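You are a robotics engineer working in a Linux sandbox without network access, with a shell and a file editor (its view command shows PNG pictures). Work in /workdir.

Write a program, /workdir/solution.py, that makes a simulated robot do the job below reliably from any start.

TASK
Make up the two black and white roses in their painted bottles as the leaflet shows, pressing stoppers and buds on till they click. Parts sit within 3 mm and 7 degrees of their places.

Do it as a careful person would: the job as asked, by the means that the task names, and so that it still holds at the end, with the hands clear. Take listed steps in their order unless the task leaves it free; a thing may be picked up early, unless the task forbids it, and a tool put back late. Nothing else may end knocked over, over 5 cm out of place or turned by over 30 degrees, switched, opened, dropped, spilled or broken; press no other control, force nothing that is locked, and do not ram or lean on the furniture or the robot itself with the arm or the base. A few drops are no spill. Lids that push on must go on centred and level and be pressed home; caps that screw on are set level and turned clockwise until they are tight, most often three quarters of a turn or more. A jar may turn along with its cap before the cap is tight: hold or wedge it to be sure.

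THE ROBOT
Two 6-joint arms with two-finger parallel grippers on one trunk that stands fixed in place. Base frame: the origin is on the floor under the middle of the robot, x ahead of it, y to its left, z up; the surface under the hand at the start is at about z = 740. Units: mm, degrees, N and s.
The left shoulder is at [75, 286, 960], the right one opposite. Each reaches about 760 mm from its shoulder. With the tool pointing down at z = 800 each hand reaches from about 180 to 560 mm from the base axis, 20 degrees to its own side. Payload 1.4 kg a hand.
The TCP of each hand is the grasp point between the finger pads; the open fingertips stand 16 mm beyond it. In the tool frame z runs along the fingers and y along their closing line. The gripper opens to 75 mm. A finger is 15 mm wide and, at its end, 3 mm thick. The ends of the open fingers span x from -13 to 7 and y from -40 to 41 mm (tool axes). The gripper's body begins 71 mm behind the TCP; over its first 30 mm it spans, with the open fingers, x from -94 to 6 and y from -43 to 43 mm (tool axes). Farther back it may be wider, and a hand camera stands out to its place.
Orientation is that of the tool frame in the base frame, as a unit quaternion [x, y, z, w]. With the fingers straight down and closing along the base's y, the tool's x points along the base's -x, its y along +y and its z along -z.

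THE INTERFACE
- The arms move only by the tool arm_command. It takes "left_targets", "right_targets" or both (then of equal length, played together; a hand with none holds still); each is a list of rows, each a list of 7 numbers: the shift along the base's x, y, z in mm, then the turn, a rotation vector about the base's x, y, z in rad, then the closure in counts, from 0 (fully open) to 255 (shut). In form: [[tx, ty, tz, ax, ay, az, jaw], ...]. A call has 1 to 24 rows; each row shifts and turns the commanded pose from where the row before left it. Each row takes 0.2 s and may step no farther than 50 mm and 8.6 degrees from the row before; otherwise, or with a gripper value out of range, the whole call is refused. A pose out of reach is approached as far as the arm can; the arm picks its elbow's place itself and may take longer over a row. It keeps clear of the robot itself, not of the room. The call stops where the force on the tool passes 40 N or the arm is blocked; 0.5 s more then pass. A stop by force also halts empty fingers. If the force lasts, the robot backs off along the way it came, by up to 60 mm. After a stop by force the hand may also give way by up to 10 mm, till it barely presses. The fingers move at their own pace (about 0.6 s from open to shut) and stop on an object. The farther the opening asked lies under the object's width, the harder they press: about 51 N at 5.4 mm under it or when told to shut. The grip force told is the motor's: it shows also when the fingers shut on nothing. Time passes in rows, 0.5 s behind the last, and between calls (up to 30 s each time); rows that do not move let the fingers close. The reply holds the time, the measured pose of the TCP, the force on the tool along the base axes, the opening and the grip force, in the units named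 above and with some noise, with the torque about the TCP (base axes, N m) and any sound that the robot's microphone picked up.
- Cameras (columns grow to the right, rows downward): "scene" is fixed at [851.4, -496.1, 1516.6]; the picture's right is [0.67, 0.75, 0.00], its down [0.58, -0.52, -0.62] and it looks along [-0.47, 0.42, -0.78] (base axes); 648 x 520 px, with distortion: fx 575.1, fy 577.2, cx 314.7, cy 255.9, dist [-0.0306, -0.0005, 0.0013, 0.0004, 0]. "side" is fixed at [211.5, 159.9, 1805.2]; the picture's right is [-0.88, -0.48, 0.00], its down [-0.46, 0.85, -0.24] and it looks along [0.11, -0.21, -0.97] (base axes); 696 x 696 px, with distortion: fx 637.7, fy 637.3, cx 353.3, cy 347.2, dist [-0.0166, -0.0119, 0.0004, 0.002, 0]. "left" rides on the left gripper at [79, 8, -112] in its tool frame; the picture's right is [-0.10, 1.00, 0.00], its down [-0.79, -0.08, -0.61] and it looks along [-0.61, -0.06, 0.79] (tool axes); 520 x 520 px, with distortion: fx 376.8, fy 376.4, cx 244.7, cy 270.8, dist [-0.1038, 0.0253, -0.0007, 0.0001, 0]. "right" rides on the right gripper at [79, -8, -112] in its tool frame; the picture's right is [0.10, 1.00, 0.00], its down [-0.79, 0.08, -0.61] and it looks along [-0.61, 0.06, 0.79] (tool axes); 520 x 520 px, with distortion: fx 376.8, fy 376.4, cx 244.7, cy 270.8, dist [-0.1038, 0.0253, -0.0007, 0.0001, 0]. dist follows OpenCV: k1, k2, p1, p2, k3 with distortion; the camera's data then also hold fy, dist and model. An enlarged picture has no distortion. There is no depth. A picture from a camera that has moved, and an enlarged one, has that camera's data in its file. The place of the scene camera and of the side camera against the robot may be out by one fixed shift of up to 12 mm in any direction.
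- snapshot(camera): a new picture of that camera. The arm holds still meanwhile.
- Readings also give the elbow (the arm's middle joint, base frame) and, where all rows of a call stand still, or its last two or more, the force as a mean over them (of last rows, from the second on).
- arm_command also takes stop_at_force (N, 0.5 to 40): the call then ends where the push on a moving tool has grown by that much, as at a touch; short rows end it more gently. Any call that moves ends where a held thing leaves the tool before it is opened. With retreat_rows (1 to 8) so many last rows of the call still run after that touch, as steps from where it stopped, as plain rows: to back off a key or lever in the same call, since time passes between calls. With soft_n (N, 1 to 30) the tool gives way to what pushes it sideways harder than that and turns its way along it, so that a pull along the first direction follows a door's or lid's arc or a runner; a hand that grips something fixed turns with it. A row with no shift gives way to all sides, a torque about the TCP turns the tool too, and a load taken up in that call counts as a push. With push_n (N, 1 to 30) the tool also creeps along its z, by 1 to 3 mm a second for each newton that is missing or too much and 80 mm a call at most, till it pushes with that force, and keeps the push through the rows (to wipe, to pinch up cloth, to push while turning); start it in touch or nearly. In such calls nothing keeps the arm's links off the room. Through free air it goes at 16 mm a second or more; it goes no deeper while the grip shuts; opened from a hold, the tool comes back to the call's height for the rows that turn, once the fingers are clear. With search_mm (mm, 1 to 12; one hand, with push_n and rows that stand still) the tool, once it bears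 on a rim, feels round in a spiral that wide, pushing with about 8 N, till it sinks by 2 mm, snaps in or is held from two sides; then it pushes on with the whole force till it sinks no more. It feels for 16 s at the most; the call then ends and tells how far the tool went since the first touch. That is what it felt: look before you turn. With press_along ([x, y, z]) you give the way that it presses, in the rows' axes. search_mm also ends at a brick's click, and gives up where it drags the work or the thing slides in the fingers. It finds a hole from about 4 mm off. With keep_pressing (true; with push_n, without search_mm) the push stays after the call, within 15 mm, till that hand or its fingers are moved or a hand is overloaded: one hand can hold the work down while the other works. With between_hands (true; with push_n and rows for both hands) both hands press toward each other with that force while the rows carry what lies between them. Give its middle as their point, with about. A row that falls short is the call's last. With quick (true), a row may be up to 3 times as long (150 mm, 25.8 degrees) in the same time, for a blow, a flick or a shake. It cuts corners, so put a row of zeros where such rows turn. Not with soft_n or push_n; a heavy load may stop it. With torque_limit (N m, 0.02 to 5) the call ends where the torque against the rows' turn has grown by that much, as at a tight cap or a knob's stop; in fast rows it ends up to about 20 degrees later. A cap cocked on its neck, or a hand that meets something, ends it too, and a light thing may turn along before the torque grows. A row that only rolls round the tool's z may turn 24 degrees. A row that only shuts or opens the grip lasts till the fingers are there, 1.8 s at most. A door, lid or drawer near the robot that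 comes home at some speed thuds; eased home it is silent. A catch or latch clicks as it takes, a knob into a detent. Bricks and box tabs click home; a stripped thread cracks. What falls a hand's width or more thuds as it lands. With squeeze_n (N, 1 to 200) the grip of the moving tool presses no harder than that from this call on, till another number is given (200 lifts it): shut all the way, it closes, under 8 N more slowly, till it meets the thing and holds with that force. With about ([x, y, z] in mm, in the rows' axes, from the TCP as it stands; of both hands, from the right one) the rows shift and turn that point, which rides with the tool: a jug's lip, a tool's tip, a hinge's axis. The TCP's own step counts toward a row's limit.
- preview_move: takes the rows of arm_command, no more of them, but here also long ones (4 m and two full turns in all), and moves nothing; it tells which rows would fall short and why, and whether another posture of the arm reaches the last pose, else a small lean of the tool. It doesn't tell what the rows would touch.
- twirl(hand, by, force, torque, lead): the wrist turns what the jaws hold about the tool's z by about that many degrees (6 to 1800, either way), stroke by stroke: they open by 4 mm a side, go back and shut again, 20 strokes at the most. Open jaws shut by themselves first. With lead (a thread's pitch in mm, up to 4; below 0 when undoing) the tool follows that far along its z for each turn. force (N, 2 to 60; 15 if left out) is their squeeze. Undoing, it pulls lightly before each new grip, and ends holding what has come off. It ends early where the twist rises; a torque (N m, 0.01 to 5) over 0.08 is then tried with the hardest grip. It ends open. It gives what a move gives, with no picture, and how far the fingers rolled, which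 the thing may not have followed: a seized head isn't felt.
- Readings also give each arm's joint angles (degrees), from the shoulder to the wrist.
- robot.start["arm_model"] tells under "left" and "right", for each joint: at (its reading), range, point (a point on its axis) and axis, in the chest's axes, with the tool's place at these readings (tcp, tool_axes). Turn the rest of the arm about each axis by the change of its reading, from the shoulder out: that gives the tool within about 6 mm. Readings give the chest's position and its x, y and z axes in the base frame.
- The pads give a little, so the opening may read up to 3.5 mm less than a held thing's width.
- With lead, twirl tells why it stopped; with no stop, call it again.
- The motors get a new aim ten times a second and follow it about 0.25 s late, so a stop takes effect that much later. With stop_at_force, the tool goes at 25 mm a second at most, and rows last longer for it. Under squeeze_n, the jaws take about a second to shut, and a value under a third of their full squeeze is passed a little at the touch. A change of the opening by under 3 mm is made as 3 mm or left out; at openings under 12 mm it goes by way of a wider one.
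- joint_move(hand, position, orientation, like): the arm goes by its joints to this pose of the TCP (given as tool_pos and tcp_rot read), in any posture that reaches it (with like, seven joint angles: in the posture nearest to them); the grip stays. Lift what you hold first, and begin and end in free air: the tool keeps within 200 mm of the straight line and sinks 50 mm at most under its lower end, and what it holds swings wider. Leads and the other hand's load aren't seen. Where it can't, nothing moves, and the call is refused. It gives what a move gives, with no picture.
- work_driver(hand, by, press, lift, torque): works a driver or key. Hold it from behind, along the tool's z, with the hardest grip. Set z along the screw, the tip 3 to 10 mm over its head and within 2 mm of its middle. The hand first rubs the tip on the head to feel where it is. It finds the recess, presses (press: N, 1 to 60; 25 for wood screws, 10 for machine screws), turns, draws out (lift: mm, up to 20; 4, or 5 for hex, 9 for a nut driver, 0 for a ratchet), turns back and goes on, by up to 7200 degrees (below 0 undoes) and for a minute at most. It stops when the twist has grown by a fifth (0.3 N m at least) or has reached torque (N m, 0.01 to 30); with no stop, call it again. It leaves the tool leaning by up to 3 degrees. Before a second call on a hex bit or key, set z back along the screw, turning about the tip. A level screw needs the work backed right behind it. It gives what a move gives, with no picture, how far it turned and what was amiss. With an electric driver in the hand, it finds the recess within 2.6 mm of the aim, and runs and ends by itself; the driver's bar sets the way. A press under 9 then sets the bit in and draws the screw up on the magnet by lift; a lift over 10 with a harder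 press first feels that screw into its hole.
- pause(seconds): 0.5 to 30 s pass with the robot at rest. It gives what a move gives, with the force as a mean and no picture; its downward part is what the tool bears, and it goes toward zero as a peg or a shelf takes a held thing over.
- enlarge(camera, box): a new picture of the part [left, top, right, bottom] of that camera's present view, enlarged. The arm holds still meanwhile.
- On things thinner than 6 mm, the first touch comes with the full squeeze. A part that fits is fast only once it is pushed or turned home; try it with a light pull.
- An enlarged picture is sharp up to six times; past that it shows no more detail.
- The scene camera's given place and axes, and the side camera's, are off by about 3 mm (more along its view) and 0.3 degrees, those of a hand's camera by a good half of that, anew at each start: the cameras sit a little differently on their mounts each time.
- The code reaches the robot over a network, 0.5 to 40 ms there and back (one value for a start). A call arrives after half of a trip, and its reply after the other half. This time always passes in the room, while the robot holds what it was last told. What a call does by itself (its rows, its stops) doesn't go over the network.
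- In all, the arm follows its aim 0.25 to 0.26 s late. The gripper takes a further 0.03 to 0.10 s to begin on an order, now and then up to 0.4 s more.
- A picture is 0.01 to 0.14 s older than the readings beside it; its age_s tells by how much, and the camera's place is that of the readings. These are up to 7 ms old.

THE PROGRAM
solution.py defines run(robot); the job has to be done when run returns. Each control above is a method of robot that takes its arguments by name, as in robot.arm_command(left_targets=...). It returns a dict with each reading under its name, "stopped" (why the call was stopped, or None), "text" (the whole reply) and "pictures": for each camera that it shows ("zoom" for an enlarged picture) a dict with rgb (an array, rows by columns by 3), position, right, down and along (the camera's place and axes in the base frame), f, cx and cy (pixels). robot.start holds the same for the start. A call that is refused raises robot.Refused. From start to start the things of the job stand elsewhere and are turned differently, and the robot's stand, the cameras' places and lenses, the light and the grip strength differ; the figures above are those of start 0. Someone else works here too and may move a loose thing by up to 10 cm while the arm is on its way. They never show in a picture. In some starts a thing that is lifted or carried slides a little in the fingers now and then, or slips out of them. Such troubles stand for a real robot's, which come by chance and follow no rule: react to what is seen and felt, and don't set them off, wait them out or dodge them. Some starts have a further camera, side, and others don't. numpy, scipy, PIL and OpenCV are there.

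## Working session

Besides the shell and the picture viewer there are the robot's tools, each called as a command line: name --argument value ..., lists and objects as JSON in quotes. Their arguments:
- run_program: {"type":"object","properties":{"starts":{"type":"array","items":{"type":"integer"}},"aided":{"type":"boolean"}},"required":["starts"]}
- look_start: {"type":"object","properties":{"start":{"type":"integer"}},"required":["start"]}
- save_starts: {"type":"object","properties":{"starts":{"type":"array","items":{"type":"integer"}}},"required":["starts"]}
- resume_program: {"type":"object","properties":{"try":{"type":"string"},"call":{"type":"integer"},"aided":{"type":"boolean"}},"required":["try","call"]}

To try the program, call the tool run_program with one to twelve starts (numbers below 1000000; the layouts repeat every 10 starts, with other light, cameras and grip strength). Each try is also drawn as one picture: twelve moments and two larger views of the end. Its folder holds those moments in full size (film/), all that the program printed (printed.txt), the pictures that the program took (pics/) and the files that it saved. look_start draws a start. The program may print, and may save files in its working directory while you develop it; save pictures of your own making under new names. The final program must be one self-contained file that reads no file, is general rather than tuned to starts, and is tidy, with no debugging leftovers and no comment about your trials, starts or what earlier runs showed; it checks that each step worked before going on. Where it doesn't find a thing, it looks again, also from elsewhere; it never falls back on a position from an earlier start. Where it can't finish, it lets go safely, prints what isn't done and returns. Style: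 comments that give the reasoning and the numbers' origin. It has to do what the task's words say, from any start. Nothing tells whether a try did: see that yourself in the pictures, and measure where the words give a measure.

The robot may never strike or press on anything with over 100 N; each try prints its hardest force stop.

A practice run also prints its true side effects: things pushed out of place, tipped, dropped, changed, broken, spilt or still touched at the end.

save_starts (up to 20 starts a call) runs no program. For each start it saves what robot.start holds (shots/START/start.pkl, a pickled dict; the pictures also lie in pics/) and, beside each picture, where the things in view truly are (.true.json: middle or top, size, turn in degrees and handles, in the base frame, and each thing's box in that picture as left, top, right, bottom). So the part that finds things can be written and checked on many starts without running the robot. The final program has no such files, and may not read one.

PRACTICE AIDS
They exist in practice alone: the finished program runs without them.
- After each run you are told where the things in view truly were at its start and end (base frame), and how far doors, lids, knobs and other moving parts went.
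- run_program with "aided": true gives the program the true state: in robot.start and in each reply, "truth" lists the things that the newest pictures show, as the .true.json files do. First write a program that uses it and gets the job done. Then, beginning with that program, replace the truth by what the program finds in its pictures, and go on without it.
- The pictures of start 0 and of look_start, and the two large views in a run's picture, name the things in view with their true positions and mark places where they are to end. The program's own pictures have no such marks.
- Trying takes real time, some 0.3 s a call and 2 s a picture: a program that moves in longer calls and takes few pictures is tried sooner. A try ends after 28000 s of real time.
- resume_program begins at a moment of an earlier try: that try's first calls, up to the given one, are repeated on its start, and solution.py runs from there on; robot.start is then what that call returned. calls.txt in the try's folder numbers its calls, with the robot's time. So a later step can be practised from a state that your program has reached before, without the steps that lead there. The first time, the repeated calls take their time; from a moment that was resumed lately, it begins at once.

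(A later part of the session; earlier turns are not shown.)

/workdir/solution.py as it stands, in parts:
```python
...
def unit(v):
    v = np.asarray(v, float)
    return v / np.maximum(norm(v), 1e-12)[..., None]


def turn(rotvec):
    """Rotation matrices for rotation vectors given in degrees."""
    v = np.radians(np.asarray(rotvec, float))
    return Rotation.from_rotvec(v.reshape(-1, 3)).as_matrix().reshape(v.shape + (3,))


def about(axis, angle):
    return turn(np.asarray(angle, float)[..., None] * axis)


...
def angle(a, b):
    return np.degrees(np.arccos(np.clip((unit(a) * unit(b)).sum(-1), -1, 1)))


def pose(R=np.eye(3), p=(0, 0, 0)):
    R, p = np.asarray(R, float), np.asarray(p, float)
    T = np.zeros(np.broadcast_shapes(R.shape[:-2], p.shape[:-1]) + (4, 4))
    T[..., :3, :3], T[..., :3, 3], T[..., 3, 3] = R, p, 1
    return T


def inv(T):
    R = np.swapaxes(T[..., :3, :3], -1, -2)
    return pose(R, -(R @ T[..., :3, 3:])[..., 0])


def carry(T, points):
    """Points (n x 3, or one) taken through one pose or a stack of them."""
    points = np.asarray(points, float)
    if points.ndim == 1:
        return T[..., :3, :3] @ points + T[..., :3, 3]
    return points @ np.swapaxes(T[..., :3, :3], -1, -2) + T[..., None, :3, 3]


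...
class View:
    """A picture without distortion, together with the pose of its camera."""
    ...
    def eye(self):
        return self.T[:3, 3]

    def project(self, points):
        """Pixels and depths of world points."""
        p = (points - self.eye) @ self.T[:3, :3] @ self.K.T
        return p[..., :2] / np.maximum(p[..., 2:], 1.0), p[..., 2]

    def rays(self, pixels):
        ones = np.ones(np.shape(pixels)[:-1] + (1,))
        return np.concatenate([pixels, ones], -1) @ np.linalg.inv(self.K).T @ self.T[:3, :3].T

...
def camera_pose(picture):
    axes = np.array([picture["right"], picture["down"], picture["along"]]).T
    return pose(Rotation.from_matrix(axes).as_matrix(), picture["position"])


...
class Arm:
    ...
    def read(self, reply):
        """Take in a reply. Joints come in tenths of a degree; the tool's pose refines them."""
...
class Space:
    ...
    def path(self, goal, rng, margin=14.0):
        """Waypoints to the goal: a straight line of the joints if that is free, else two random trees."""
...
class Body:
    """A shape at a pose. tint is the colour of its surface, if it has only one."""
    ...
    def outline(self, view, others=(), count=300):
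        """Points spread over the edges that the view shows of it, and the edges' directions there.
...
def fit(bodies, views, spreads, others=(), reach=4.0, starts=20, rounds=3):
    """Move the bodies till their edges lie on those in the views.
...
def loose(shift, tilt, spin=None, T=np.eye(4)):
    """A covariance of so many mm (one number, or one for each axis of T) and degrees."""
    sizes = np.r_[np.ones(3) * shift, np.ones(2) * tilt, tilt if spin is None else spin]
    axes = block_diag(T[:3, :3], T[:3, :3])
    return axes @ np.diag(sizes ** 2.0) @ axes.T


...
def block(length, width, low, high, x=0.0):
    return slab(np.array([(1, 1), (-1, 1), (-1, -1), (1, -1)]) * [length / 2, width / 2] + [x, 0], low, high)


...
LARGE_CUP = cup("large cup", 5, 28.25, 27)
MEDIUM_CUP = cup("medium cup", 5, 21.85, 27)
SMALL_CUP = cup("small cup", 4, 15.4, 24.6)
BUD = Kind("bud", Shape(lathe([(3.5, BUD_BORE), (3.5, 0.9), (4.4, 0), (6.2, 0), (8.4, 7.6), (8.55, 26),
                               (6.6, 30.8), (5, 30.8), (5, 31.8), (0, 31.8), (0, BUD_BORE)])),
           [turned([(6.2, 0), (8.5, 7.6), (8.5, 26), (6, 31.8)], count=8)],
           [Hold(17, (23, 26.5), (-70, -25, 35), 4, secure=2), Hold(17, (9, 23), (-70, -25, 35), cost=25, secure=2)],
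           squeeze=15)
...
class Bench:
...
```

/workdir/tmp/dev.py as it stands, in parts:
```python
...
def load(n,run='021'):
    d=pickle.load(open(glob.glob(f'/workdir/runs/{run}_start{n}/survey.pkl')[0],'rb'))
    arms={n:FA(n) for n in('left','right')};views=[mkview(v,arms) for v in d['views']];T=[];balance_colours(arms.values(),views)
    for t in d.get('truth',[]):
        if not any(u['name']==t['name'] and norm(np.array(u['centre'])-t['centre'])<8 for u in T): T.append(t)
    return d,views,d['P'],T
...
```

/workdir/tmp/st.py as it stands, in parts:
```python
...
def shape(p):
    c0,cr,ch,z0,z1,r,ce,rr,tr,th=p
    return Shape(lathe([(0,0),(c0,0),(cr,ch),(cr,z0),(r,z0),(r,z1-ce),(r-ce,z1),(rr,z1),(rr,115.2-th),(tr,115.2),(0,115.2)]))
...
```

View /workdir/tmp/v0.png

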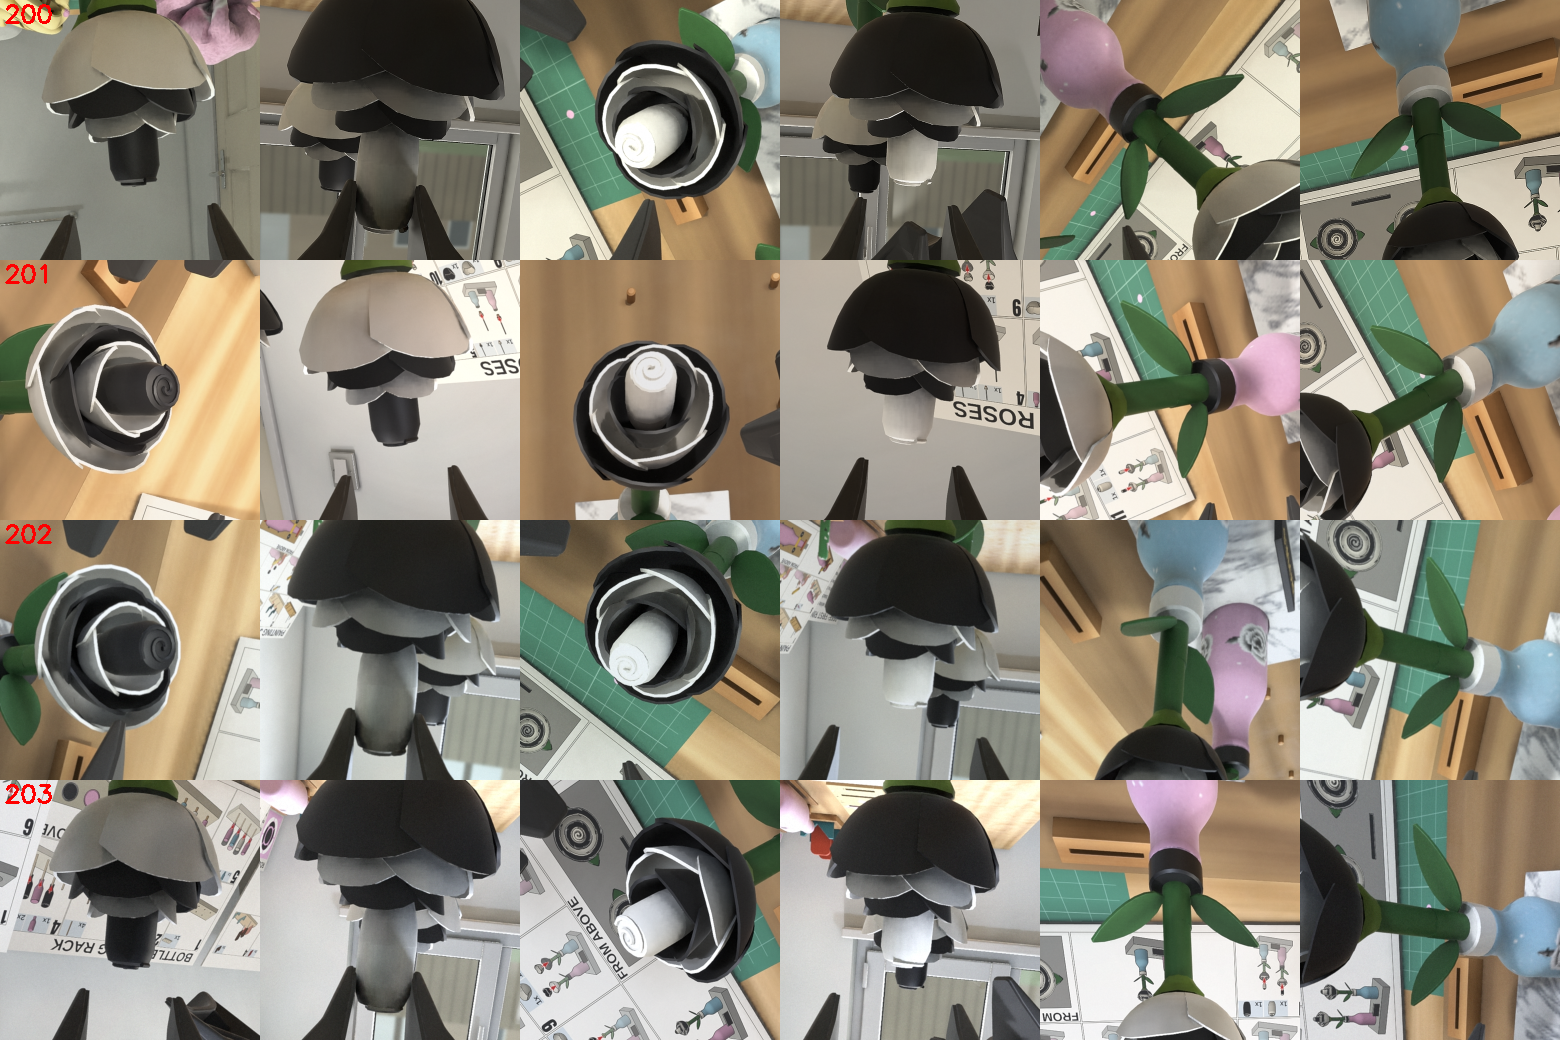

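View /workdir/tmp/v1.png

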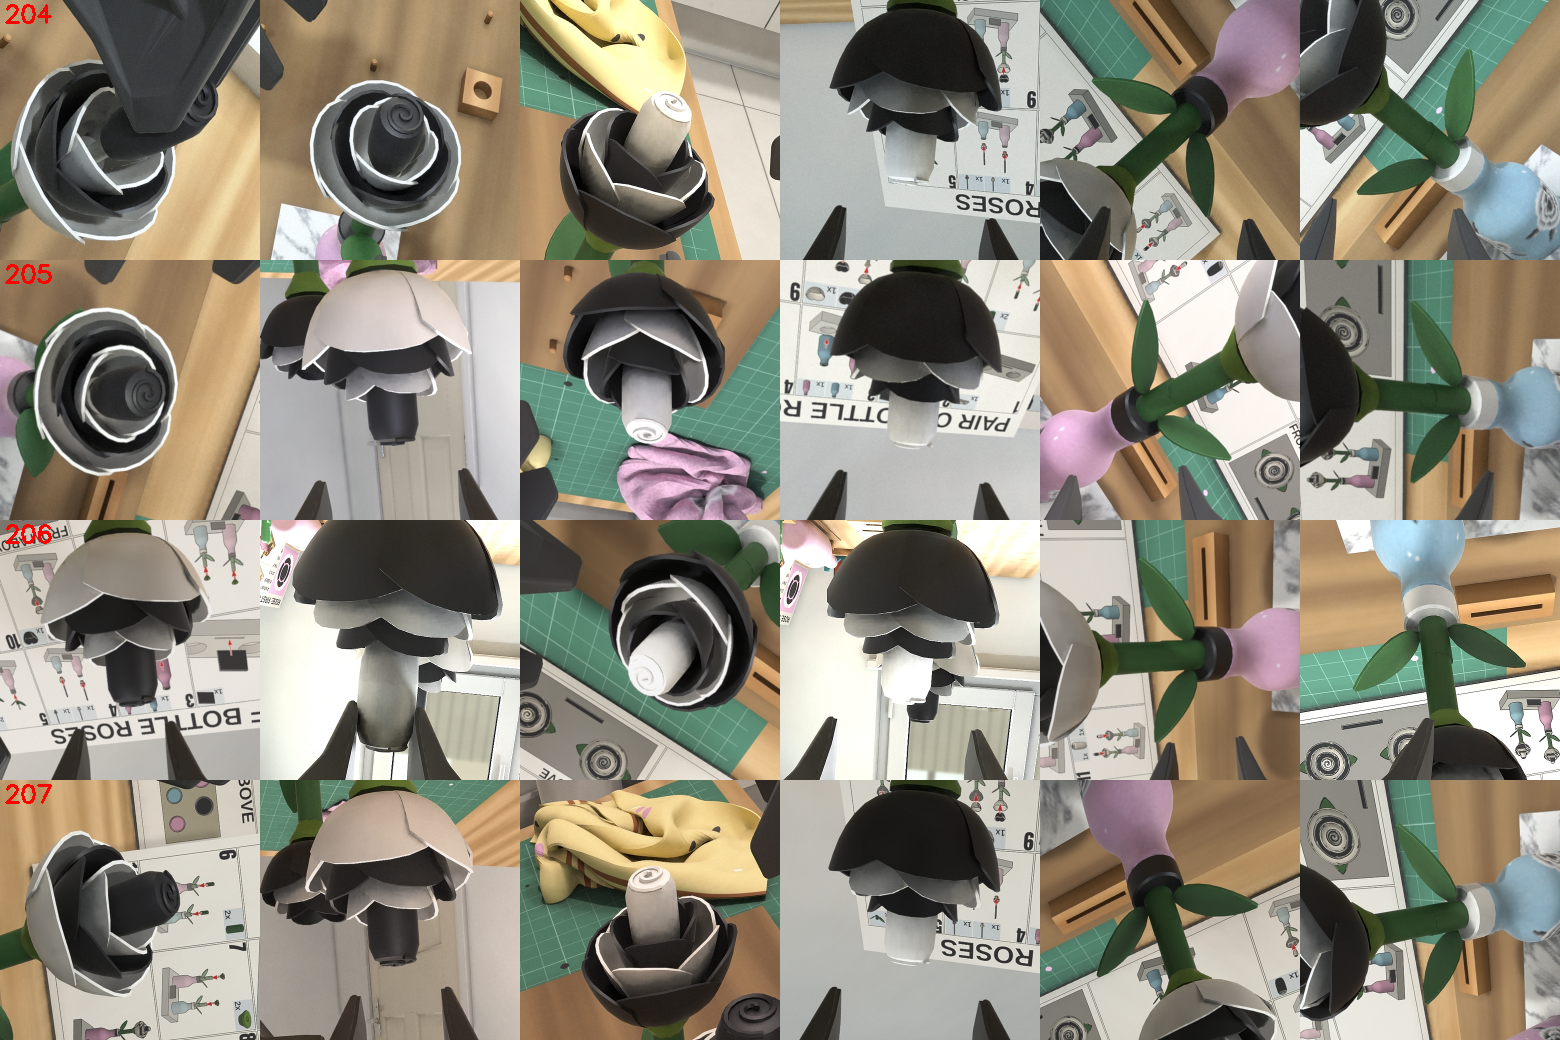

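View /workdir/tmp/v2.png

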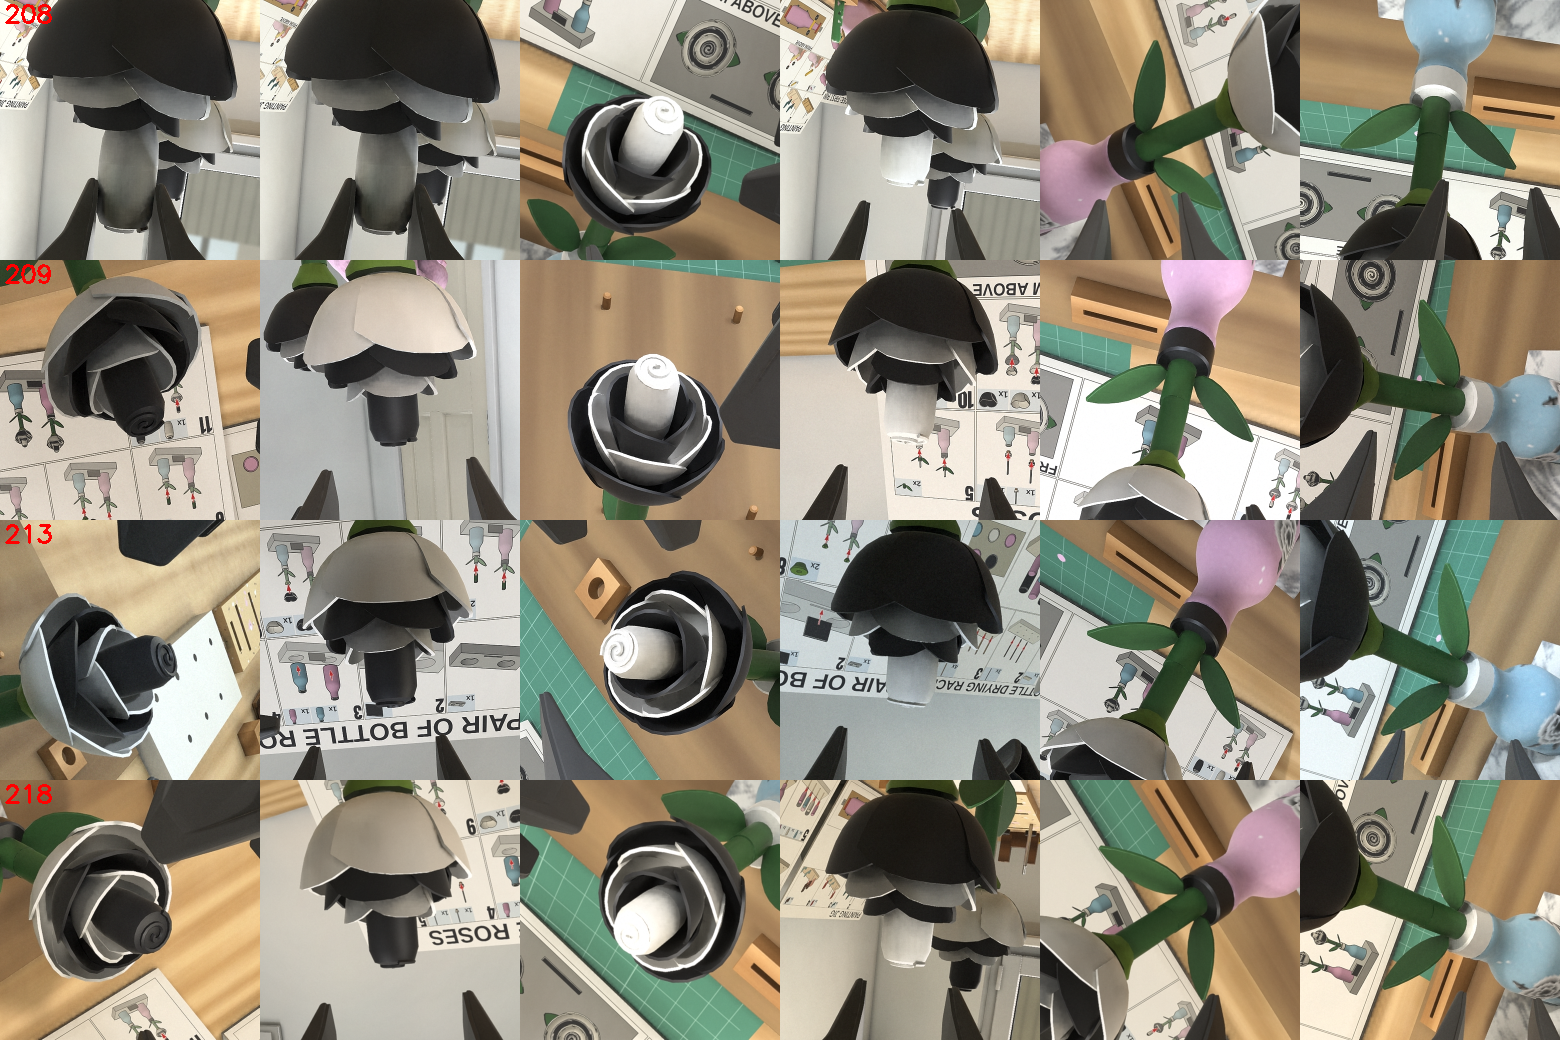

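```bash
cd /workdir && cat > tmp/t166.py <<'E'
import os,sys;os.environ['OPENBLAS_NUM_THREADS']='1'
exec(open('/workdir/solution.py').read())
import glob,json
class FA:
    q=None;balance=np.ones(3);name='left'
    def solids(s): return []
base={0:(433,-5),1:(433,-5),2:(433,-5),3:(483,45),4:(433,-55),5:(483,45),6:(433,-5),7:(433,-55),8:(433,45),9:(483,-55)}
seat={p.kind:p.seat[2,3] for p in Bench().parts};ims=[]
for s in map(int,sys.argv[2:]):
    fs=sorted(glob.glob(f'runs/034_start{s}/pics/*_zoom.json'),key=lambda f:int(os.path.basename(f).split('_')[0]))[-45:]
    x,y=base[s%10];line=str(s)
    for P,cols in ((np.array([x,y+52,983.]),('black','white')),(np.array([x,y-52,963.]),('white','black'))):
        got=[]
        for f in fs:
            j=json.load(open(f));j['rgb']=cv2.imread(f[:-4]+'png')[...,::-1];v=View(j,camera_pose(j),FA())
            (u,),(d,)=v.project(P[None]);w=v.size[0]*d/v.f
            if d>0 and np.abs(u-v.size/2).max()*d/v.f<24 and 82<w<96 and abs(unit(v.eye-P)[2])<0.45: got.append((v,d))
        if not got: line+='  %s: no side view'%cols[0];continue
        v,d=got[-1];v.doubt=0.05;mid=v.eye+v.rays(v.size/2.)*d;best=None
        for spin in range(0,72,12):
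            bud=Body(BUD.shape,pose(p=mid-BUD.shape.middle),cols[0])
            cup=Body(LARGE_CUP.shape,pose(about(Z,spin),bud.T[:3,3]+(seat[LARGE_CUP]-seat[BUD])*Z),cols[1])
            lever=cup.middle-bud.middle;A=np.vstack([np.eye(6),np.block([[np.eye(3),np.radians(np.cross(np.eye(3),lever)).T],[np.zeros((3,3)),np.eye(3)]])])
            C=A@loose(3,3,0.1)@A.T+block_diag(loose([.3,.3,2],.5),loose(.3,.7,8))
            others=[Body(k.shape,pose(p=bud.T[:3,3]+(seat[k]-seat[BUD])*Z)) for k in (MEDIUM_CUP,SMALL_CUP)]
            fit([bud,cup],[v],[C],others,reach=5,rounds=4)
            if best is None or bud.support+cup.support>best[0].support+best[1].support: best=bud,cup
        bud,cup=best;h=carry(inv(cup.T),bud.T[:3,3])[2]-(seat[BUD]-seat[LARGE_CUP])
        line+='  %s bud %+.1f mm (support %.2f/%.2f)'%(cols[0],h,bud.support,cup.support)
    print(line,flush=True)
E
(python3 tmp/t166.py a 200 201 202 203 204 205 > tmp/b1.txt 2>&1 & python3 tmp/t166.py b 206 207 208 209 213 218 > tmp/b2.txt 2>&1; wait); cat tmp/b1.txt tmp/b2.txt
for s in 200 201 202 203 204 205 206 207 208 209 213 218; do python3 - $s <<'E'
import sys,glob,json,os,numpy as np
s=sys.argv[1];fs=sorted(glob.glob(f'/workdir/runs/034_start{s}/pics/*_zoom.json'),key=lambda f:int(os.path.basename(f).split('_')[0]))
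base={0:(433,-5),1:(433,-5),2:(433,-5),3:(483,45),4:(433,-55),5:(483,45),6:(433,-5),7:(433,-55),8:(433,45),9:(483,-55)}
x,y=base[int(s)%10];n=0
for f in fs[::-1]:
    j=json.load(open(f));R=np.array([j['right'],j['down'],j['along']]);ok=False
    for P in ([x,y+52,902],[x,y-52,882]):
        p=R@(np.array(P)-j['position']);u=j['f']*p[:2]/p[2]+[j['cx'],j['cy']];ok|=np.abs(u-260).max()*p[2]/j['f']<22
    if not ok: break
    n+=1
print(s,'closing sprig pictures:',n,end='; ')
E
done
```

```text
200  black bud +0.4 mm (support 0.65/0.55)  white bud -0.5 mm (support 0.52/0.56)
201  black bud +0.2 mm (support 0.62/0.47)  white bud -0.1 mm (support 0.60/0.57)
202  black: no side view  white bud -0.4 mm (support 0.42/0.55)
203  black bud -1.1 mm (support 0.61/0.55)  white bud -0.3 mm (support 0.52/0.54)
204  black: no side view  white bud +0.3 mm (support 0.53/0.64)
205  black bud +0.2 mm (support 0.60/0.65)  white bud -1.7 mm (support 0.49/0.62)
206  black bud +0.4 mm (support 0.58/0.60)  white bud +0.5 mm (support 0.49/0.49)
207  black bud +0.5 mm (support 0.60/0.55)  white bud +0.0 mm (support 0.49/0.66)
208  black bud +2.2 mm (support 0.67/0.42)  white bud -0.4 mm (support 0.43/0.48)
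209  black bud +0.1 mm (support 0.66/0.52)  white bud +0.3 mm (support 0.47/0.59)
213  black bud -0.8 mm (support 0.61/0.55)  white bud -0.6 mm (support 0.54/0.65)
218  black bud +0.1 mm (support 0.65/0.54)  white bud -0.3 mm (support 0.46/0.58)
200 closing sprig pictures: 4; 201 closing sprig pictures: 4; 202 closing sprig pictures: 2; 203 closing sprig pictures: 4; 204 closing sprig pictures: 4; 205 closing sprig pictures: 4; 206 closing sprig pictures: 4; 207 closing sprig pictures: 0; 208 closing sprig pictures: 4; 209 closing sprig pictures: 3; 213 closing sprig pictures: 4; 218 closing sprig pictures: 4; 
```

View /workdir/runs/034_start202/film.png

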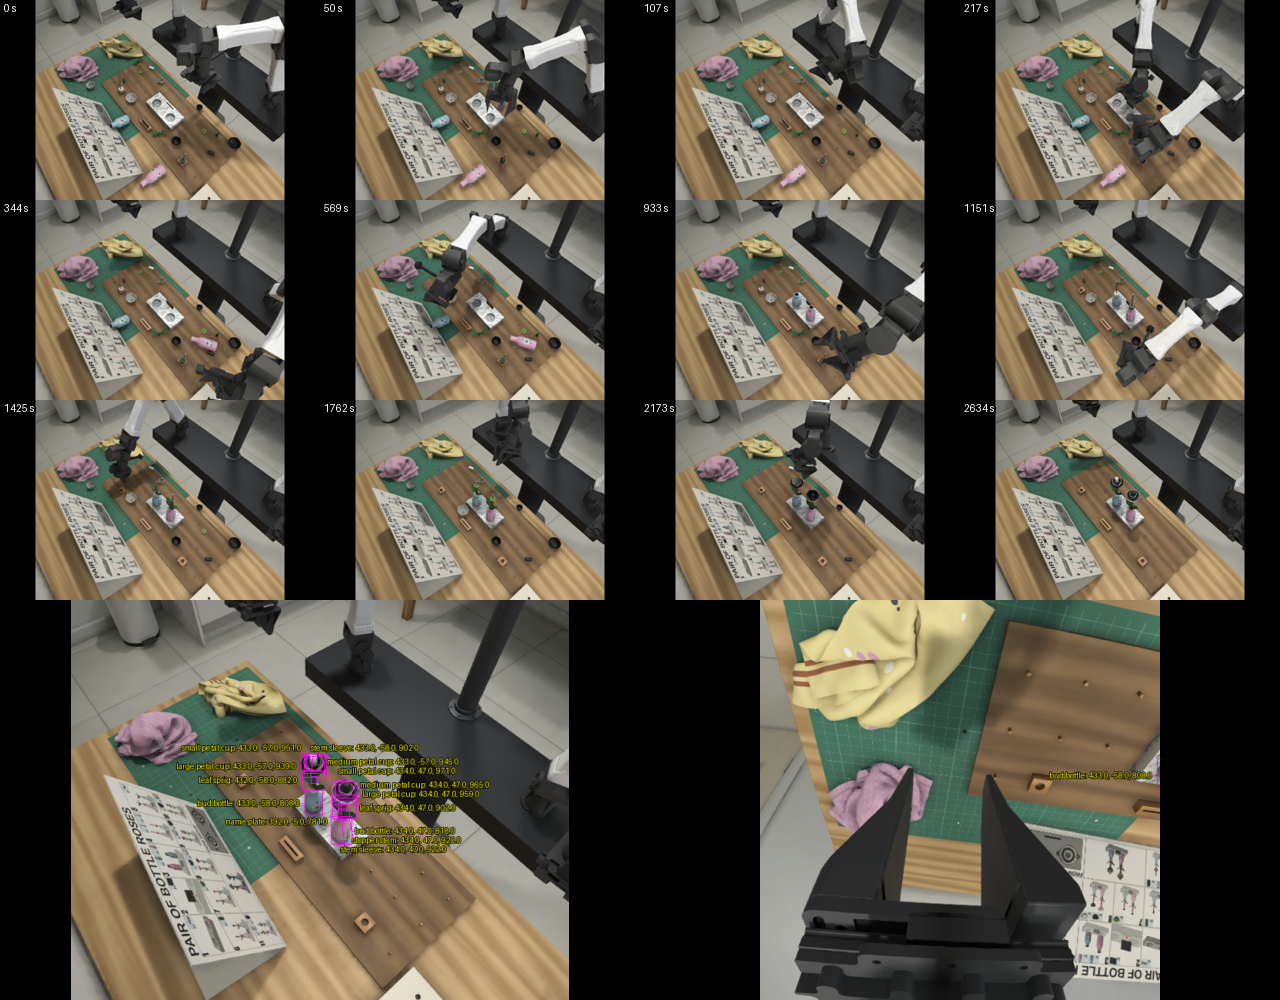

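```bash
cd /workdir && cat > tmp/t167.py <<'E'
import os,sys;os.environ['OPENBLAS_NUM_THREADS']='1'
exec(open('/workdir/solution.py').read())
import glob,json
class FA:
    q=None;balance=np.ones(3);name='left'
    def solids(s): return []
base={2:(433,-5),4:(433,-55),8:(433,45),5:(483,45)}
seat={p.kind:p.seat[2,3] for p in Bench().parts};rows=[]
for s in (208,202,204):
    fs=sorted(glob.glob(f'runs/034_start{s}/pics/*_zoom.json'),key=lambda f:int(os.path.basename(f).split('_')[0]))[-45:]
    x,y=base[s%10];P=np.array([x,y+52,983.]);got=[]
    for f in fs:
        j=json.load(open(f));j['rgb']=cv2.imread(f[:-4]+'png')[...,::-1];v=View(j,camera_pose(j),FA())
        (u,),(d,)=v.project(P[None]);w=v.size[0]*d/v.f
        if d>0 and np.abs(u-v.size/2).max()*d/v.f<24 and 82<w<100: got.append((v,d,os.path.basename(f)))
    ims=[]
    for v,d,f in got[-3:]:
        v.doubt=0.05;mid=v.eye+v.rays(v.size/2.)*d;res=[]
        for spin in range(0,72,9):
          for tilt in ((0,0,0),(3,0,0),(-3,0,0),(0,3,0),(0,-3,0)):
            F=pose(turn(tilt),mid)@pose(p=-BUD.shape.middle)
            bud=Body(BUD.shape,F,'black');cup=Body(LARGE_CUP.shape,F@pose(about(Z,spin),(seat[LARGE_CUP]-seat[BUD])*Z),'white')
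            lever=cup.middle-bud.middle;A=np.vstack([np.eye(6),np.block([[np.eye(3),np.radians(np.cross(np.eye(3),lever)).T],[np.zeros((3,3)),np.eye(3)]])])
            C=A@loose(3,3,0.1)@A.T+block_diag(loose([.3,.3,2],.5),loose(.3,.7,8))
            fit([bud,cup],[v],[C],[Body(k.shape,F@pose(p=(seat[k]-seat[BUD])*Z)) for k in (MEDIUM_CUP,SMALL_CUP)],reach=5,rounds=4,starts=8)
            res.append((bud.support+cup.support,carry(inv(cup.T),bud.T[:3,3])[2]-(seat[BUD]-seat[LARGE_CUP]),bud,cup))
        res.sort(key=lambda r:-r[0]);print(s,f,'elev %.0f'%(90-angle(v.eye-P,Z)),[(round(float(a),2),round(float(h),1)) for a,h,_,_ in res[:4]],flush=True)
        im=np.ascontiguousarray((255*(v.rgb/255.)**.7).astype(np.uint8))
        for b,c in zip(res[0][2:],((255,0,0),(0,255,255))):
            for px,py in v.project(b.outline(v,[o for o in res[0][2:] if o is not b])[0])[0]: cv2.circle(im,(int(px),int(py)),1,c,-1)
        ims.append(cv2.resize(im,(380,380)))
    while len(ims)<3: ims.append(ims[0]*0)
    rows.append(np.hstack(ims))
fs=sorted(glob.glob('runs/034_start202/pics/*_zoom.png'),key=lambda f:int(os.path.basename(f).split('_')[0]))[-8:]
rows.append(cv2.resize(np.hstack([cv2.imread(f)[...,::-1] for f in fs]),(1140,142),interpolation=cv2.INTER_AREA))
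cv2.imwrite('tmp/a.png',np.vstack(rows)[...,::-1])
E
python3 tmp/t167.py
```

```text
208 1321_zoom.json elev 9 [(0.5, 0.8), (0.47, 0.4), (0.44, 0.8), (0.44, 1.2)]
208 1364_zoom.json elev 36 [(1.19, -0.4), (1.17, 0.9), (1.17, 0.9), (1.16, 0.8)]
208 1365_zoom.json elev 2 [(1.09, 2.2), (1.09, 1.2), (1.08, 0.8), (1.07, 2.2)]
202 1324_zoom.json elev 41 [(0.14, 0.2), (0.13, -1.4), (0.13, -1.1), (0.13, -0.2)]
202 1393_zoom.json elev 42 [(0.65, -1.1), (0.64, -1.0), (0.64, 1.1), (0.63, -1.1)]
202 1422_zoom.json elev 57 [(0.98, 0.0), (0.92, -0.8), (0.92, 0.5), (0.91, -1.6)]
204 1128_zoom.json elev 47 [(0.64, -0.3), (0.6, -0.2), (0.59, 1.0), (0.56, -1.1)]
204 1162_zoom.json elev 61 [(1.22, -0.2), (1.21, -0.2), (1.2, -0.3), (1.2, -0.1)]
```

View /workdir/tmp/a.png

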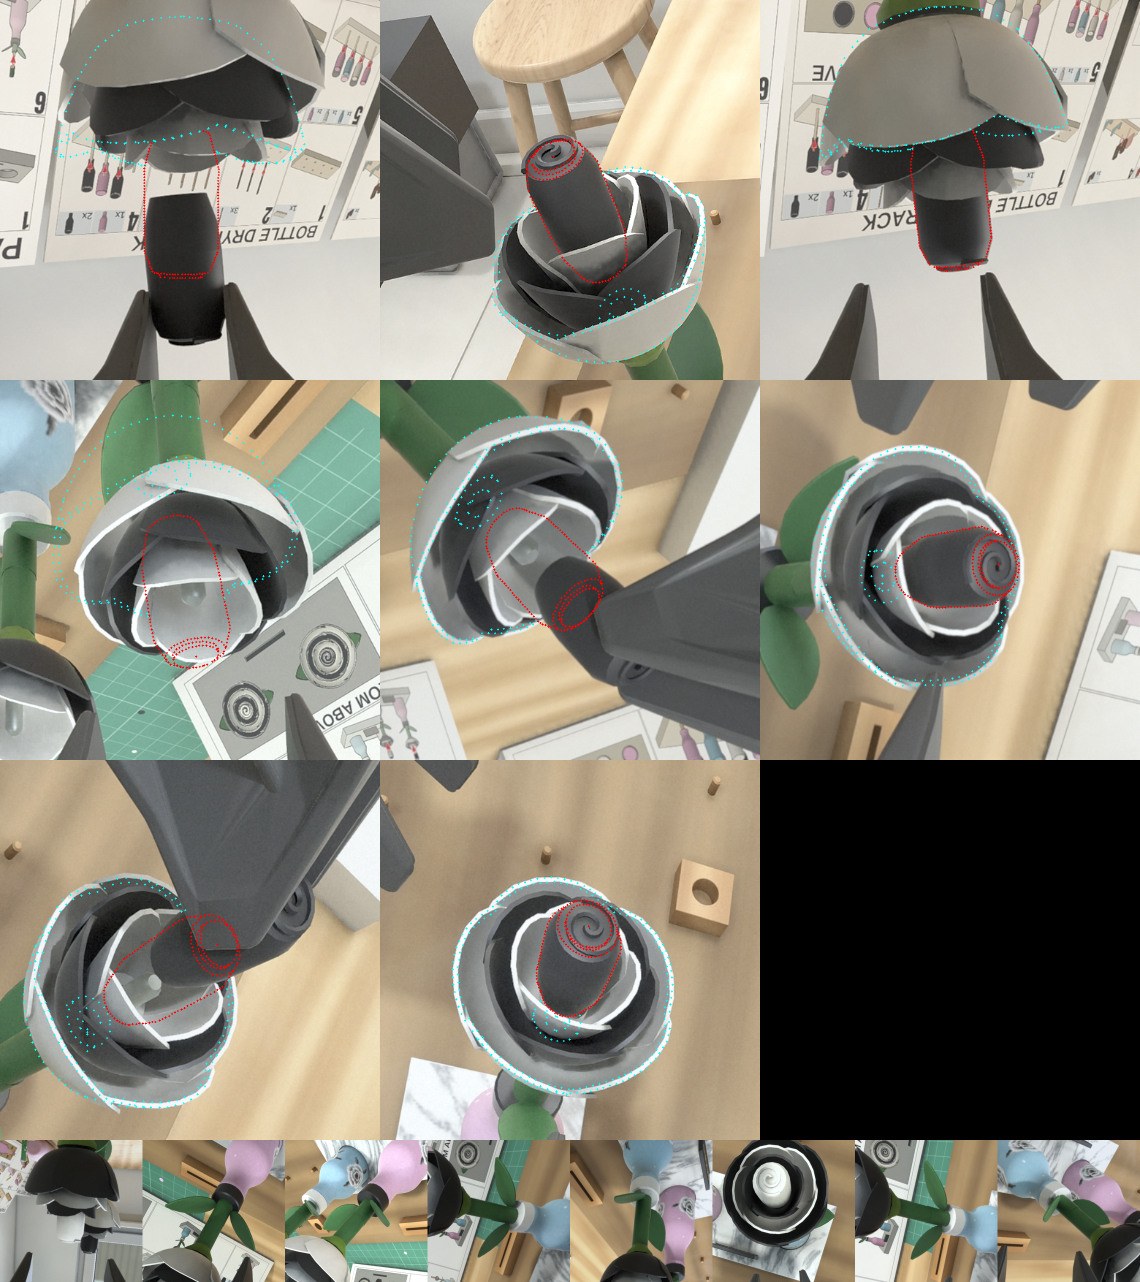

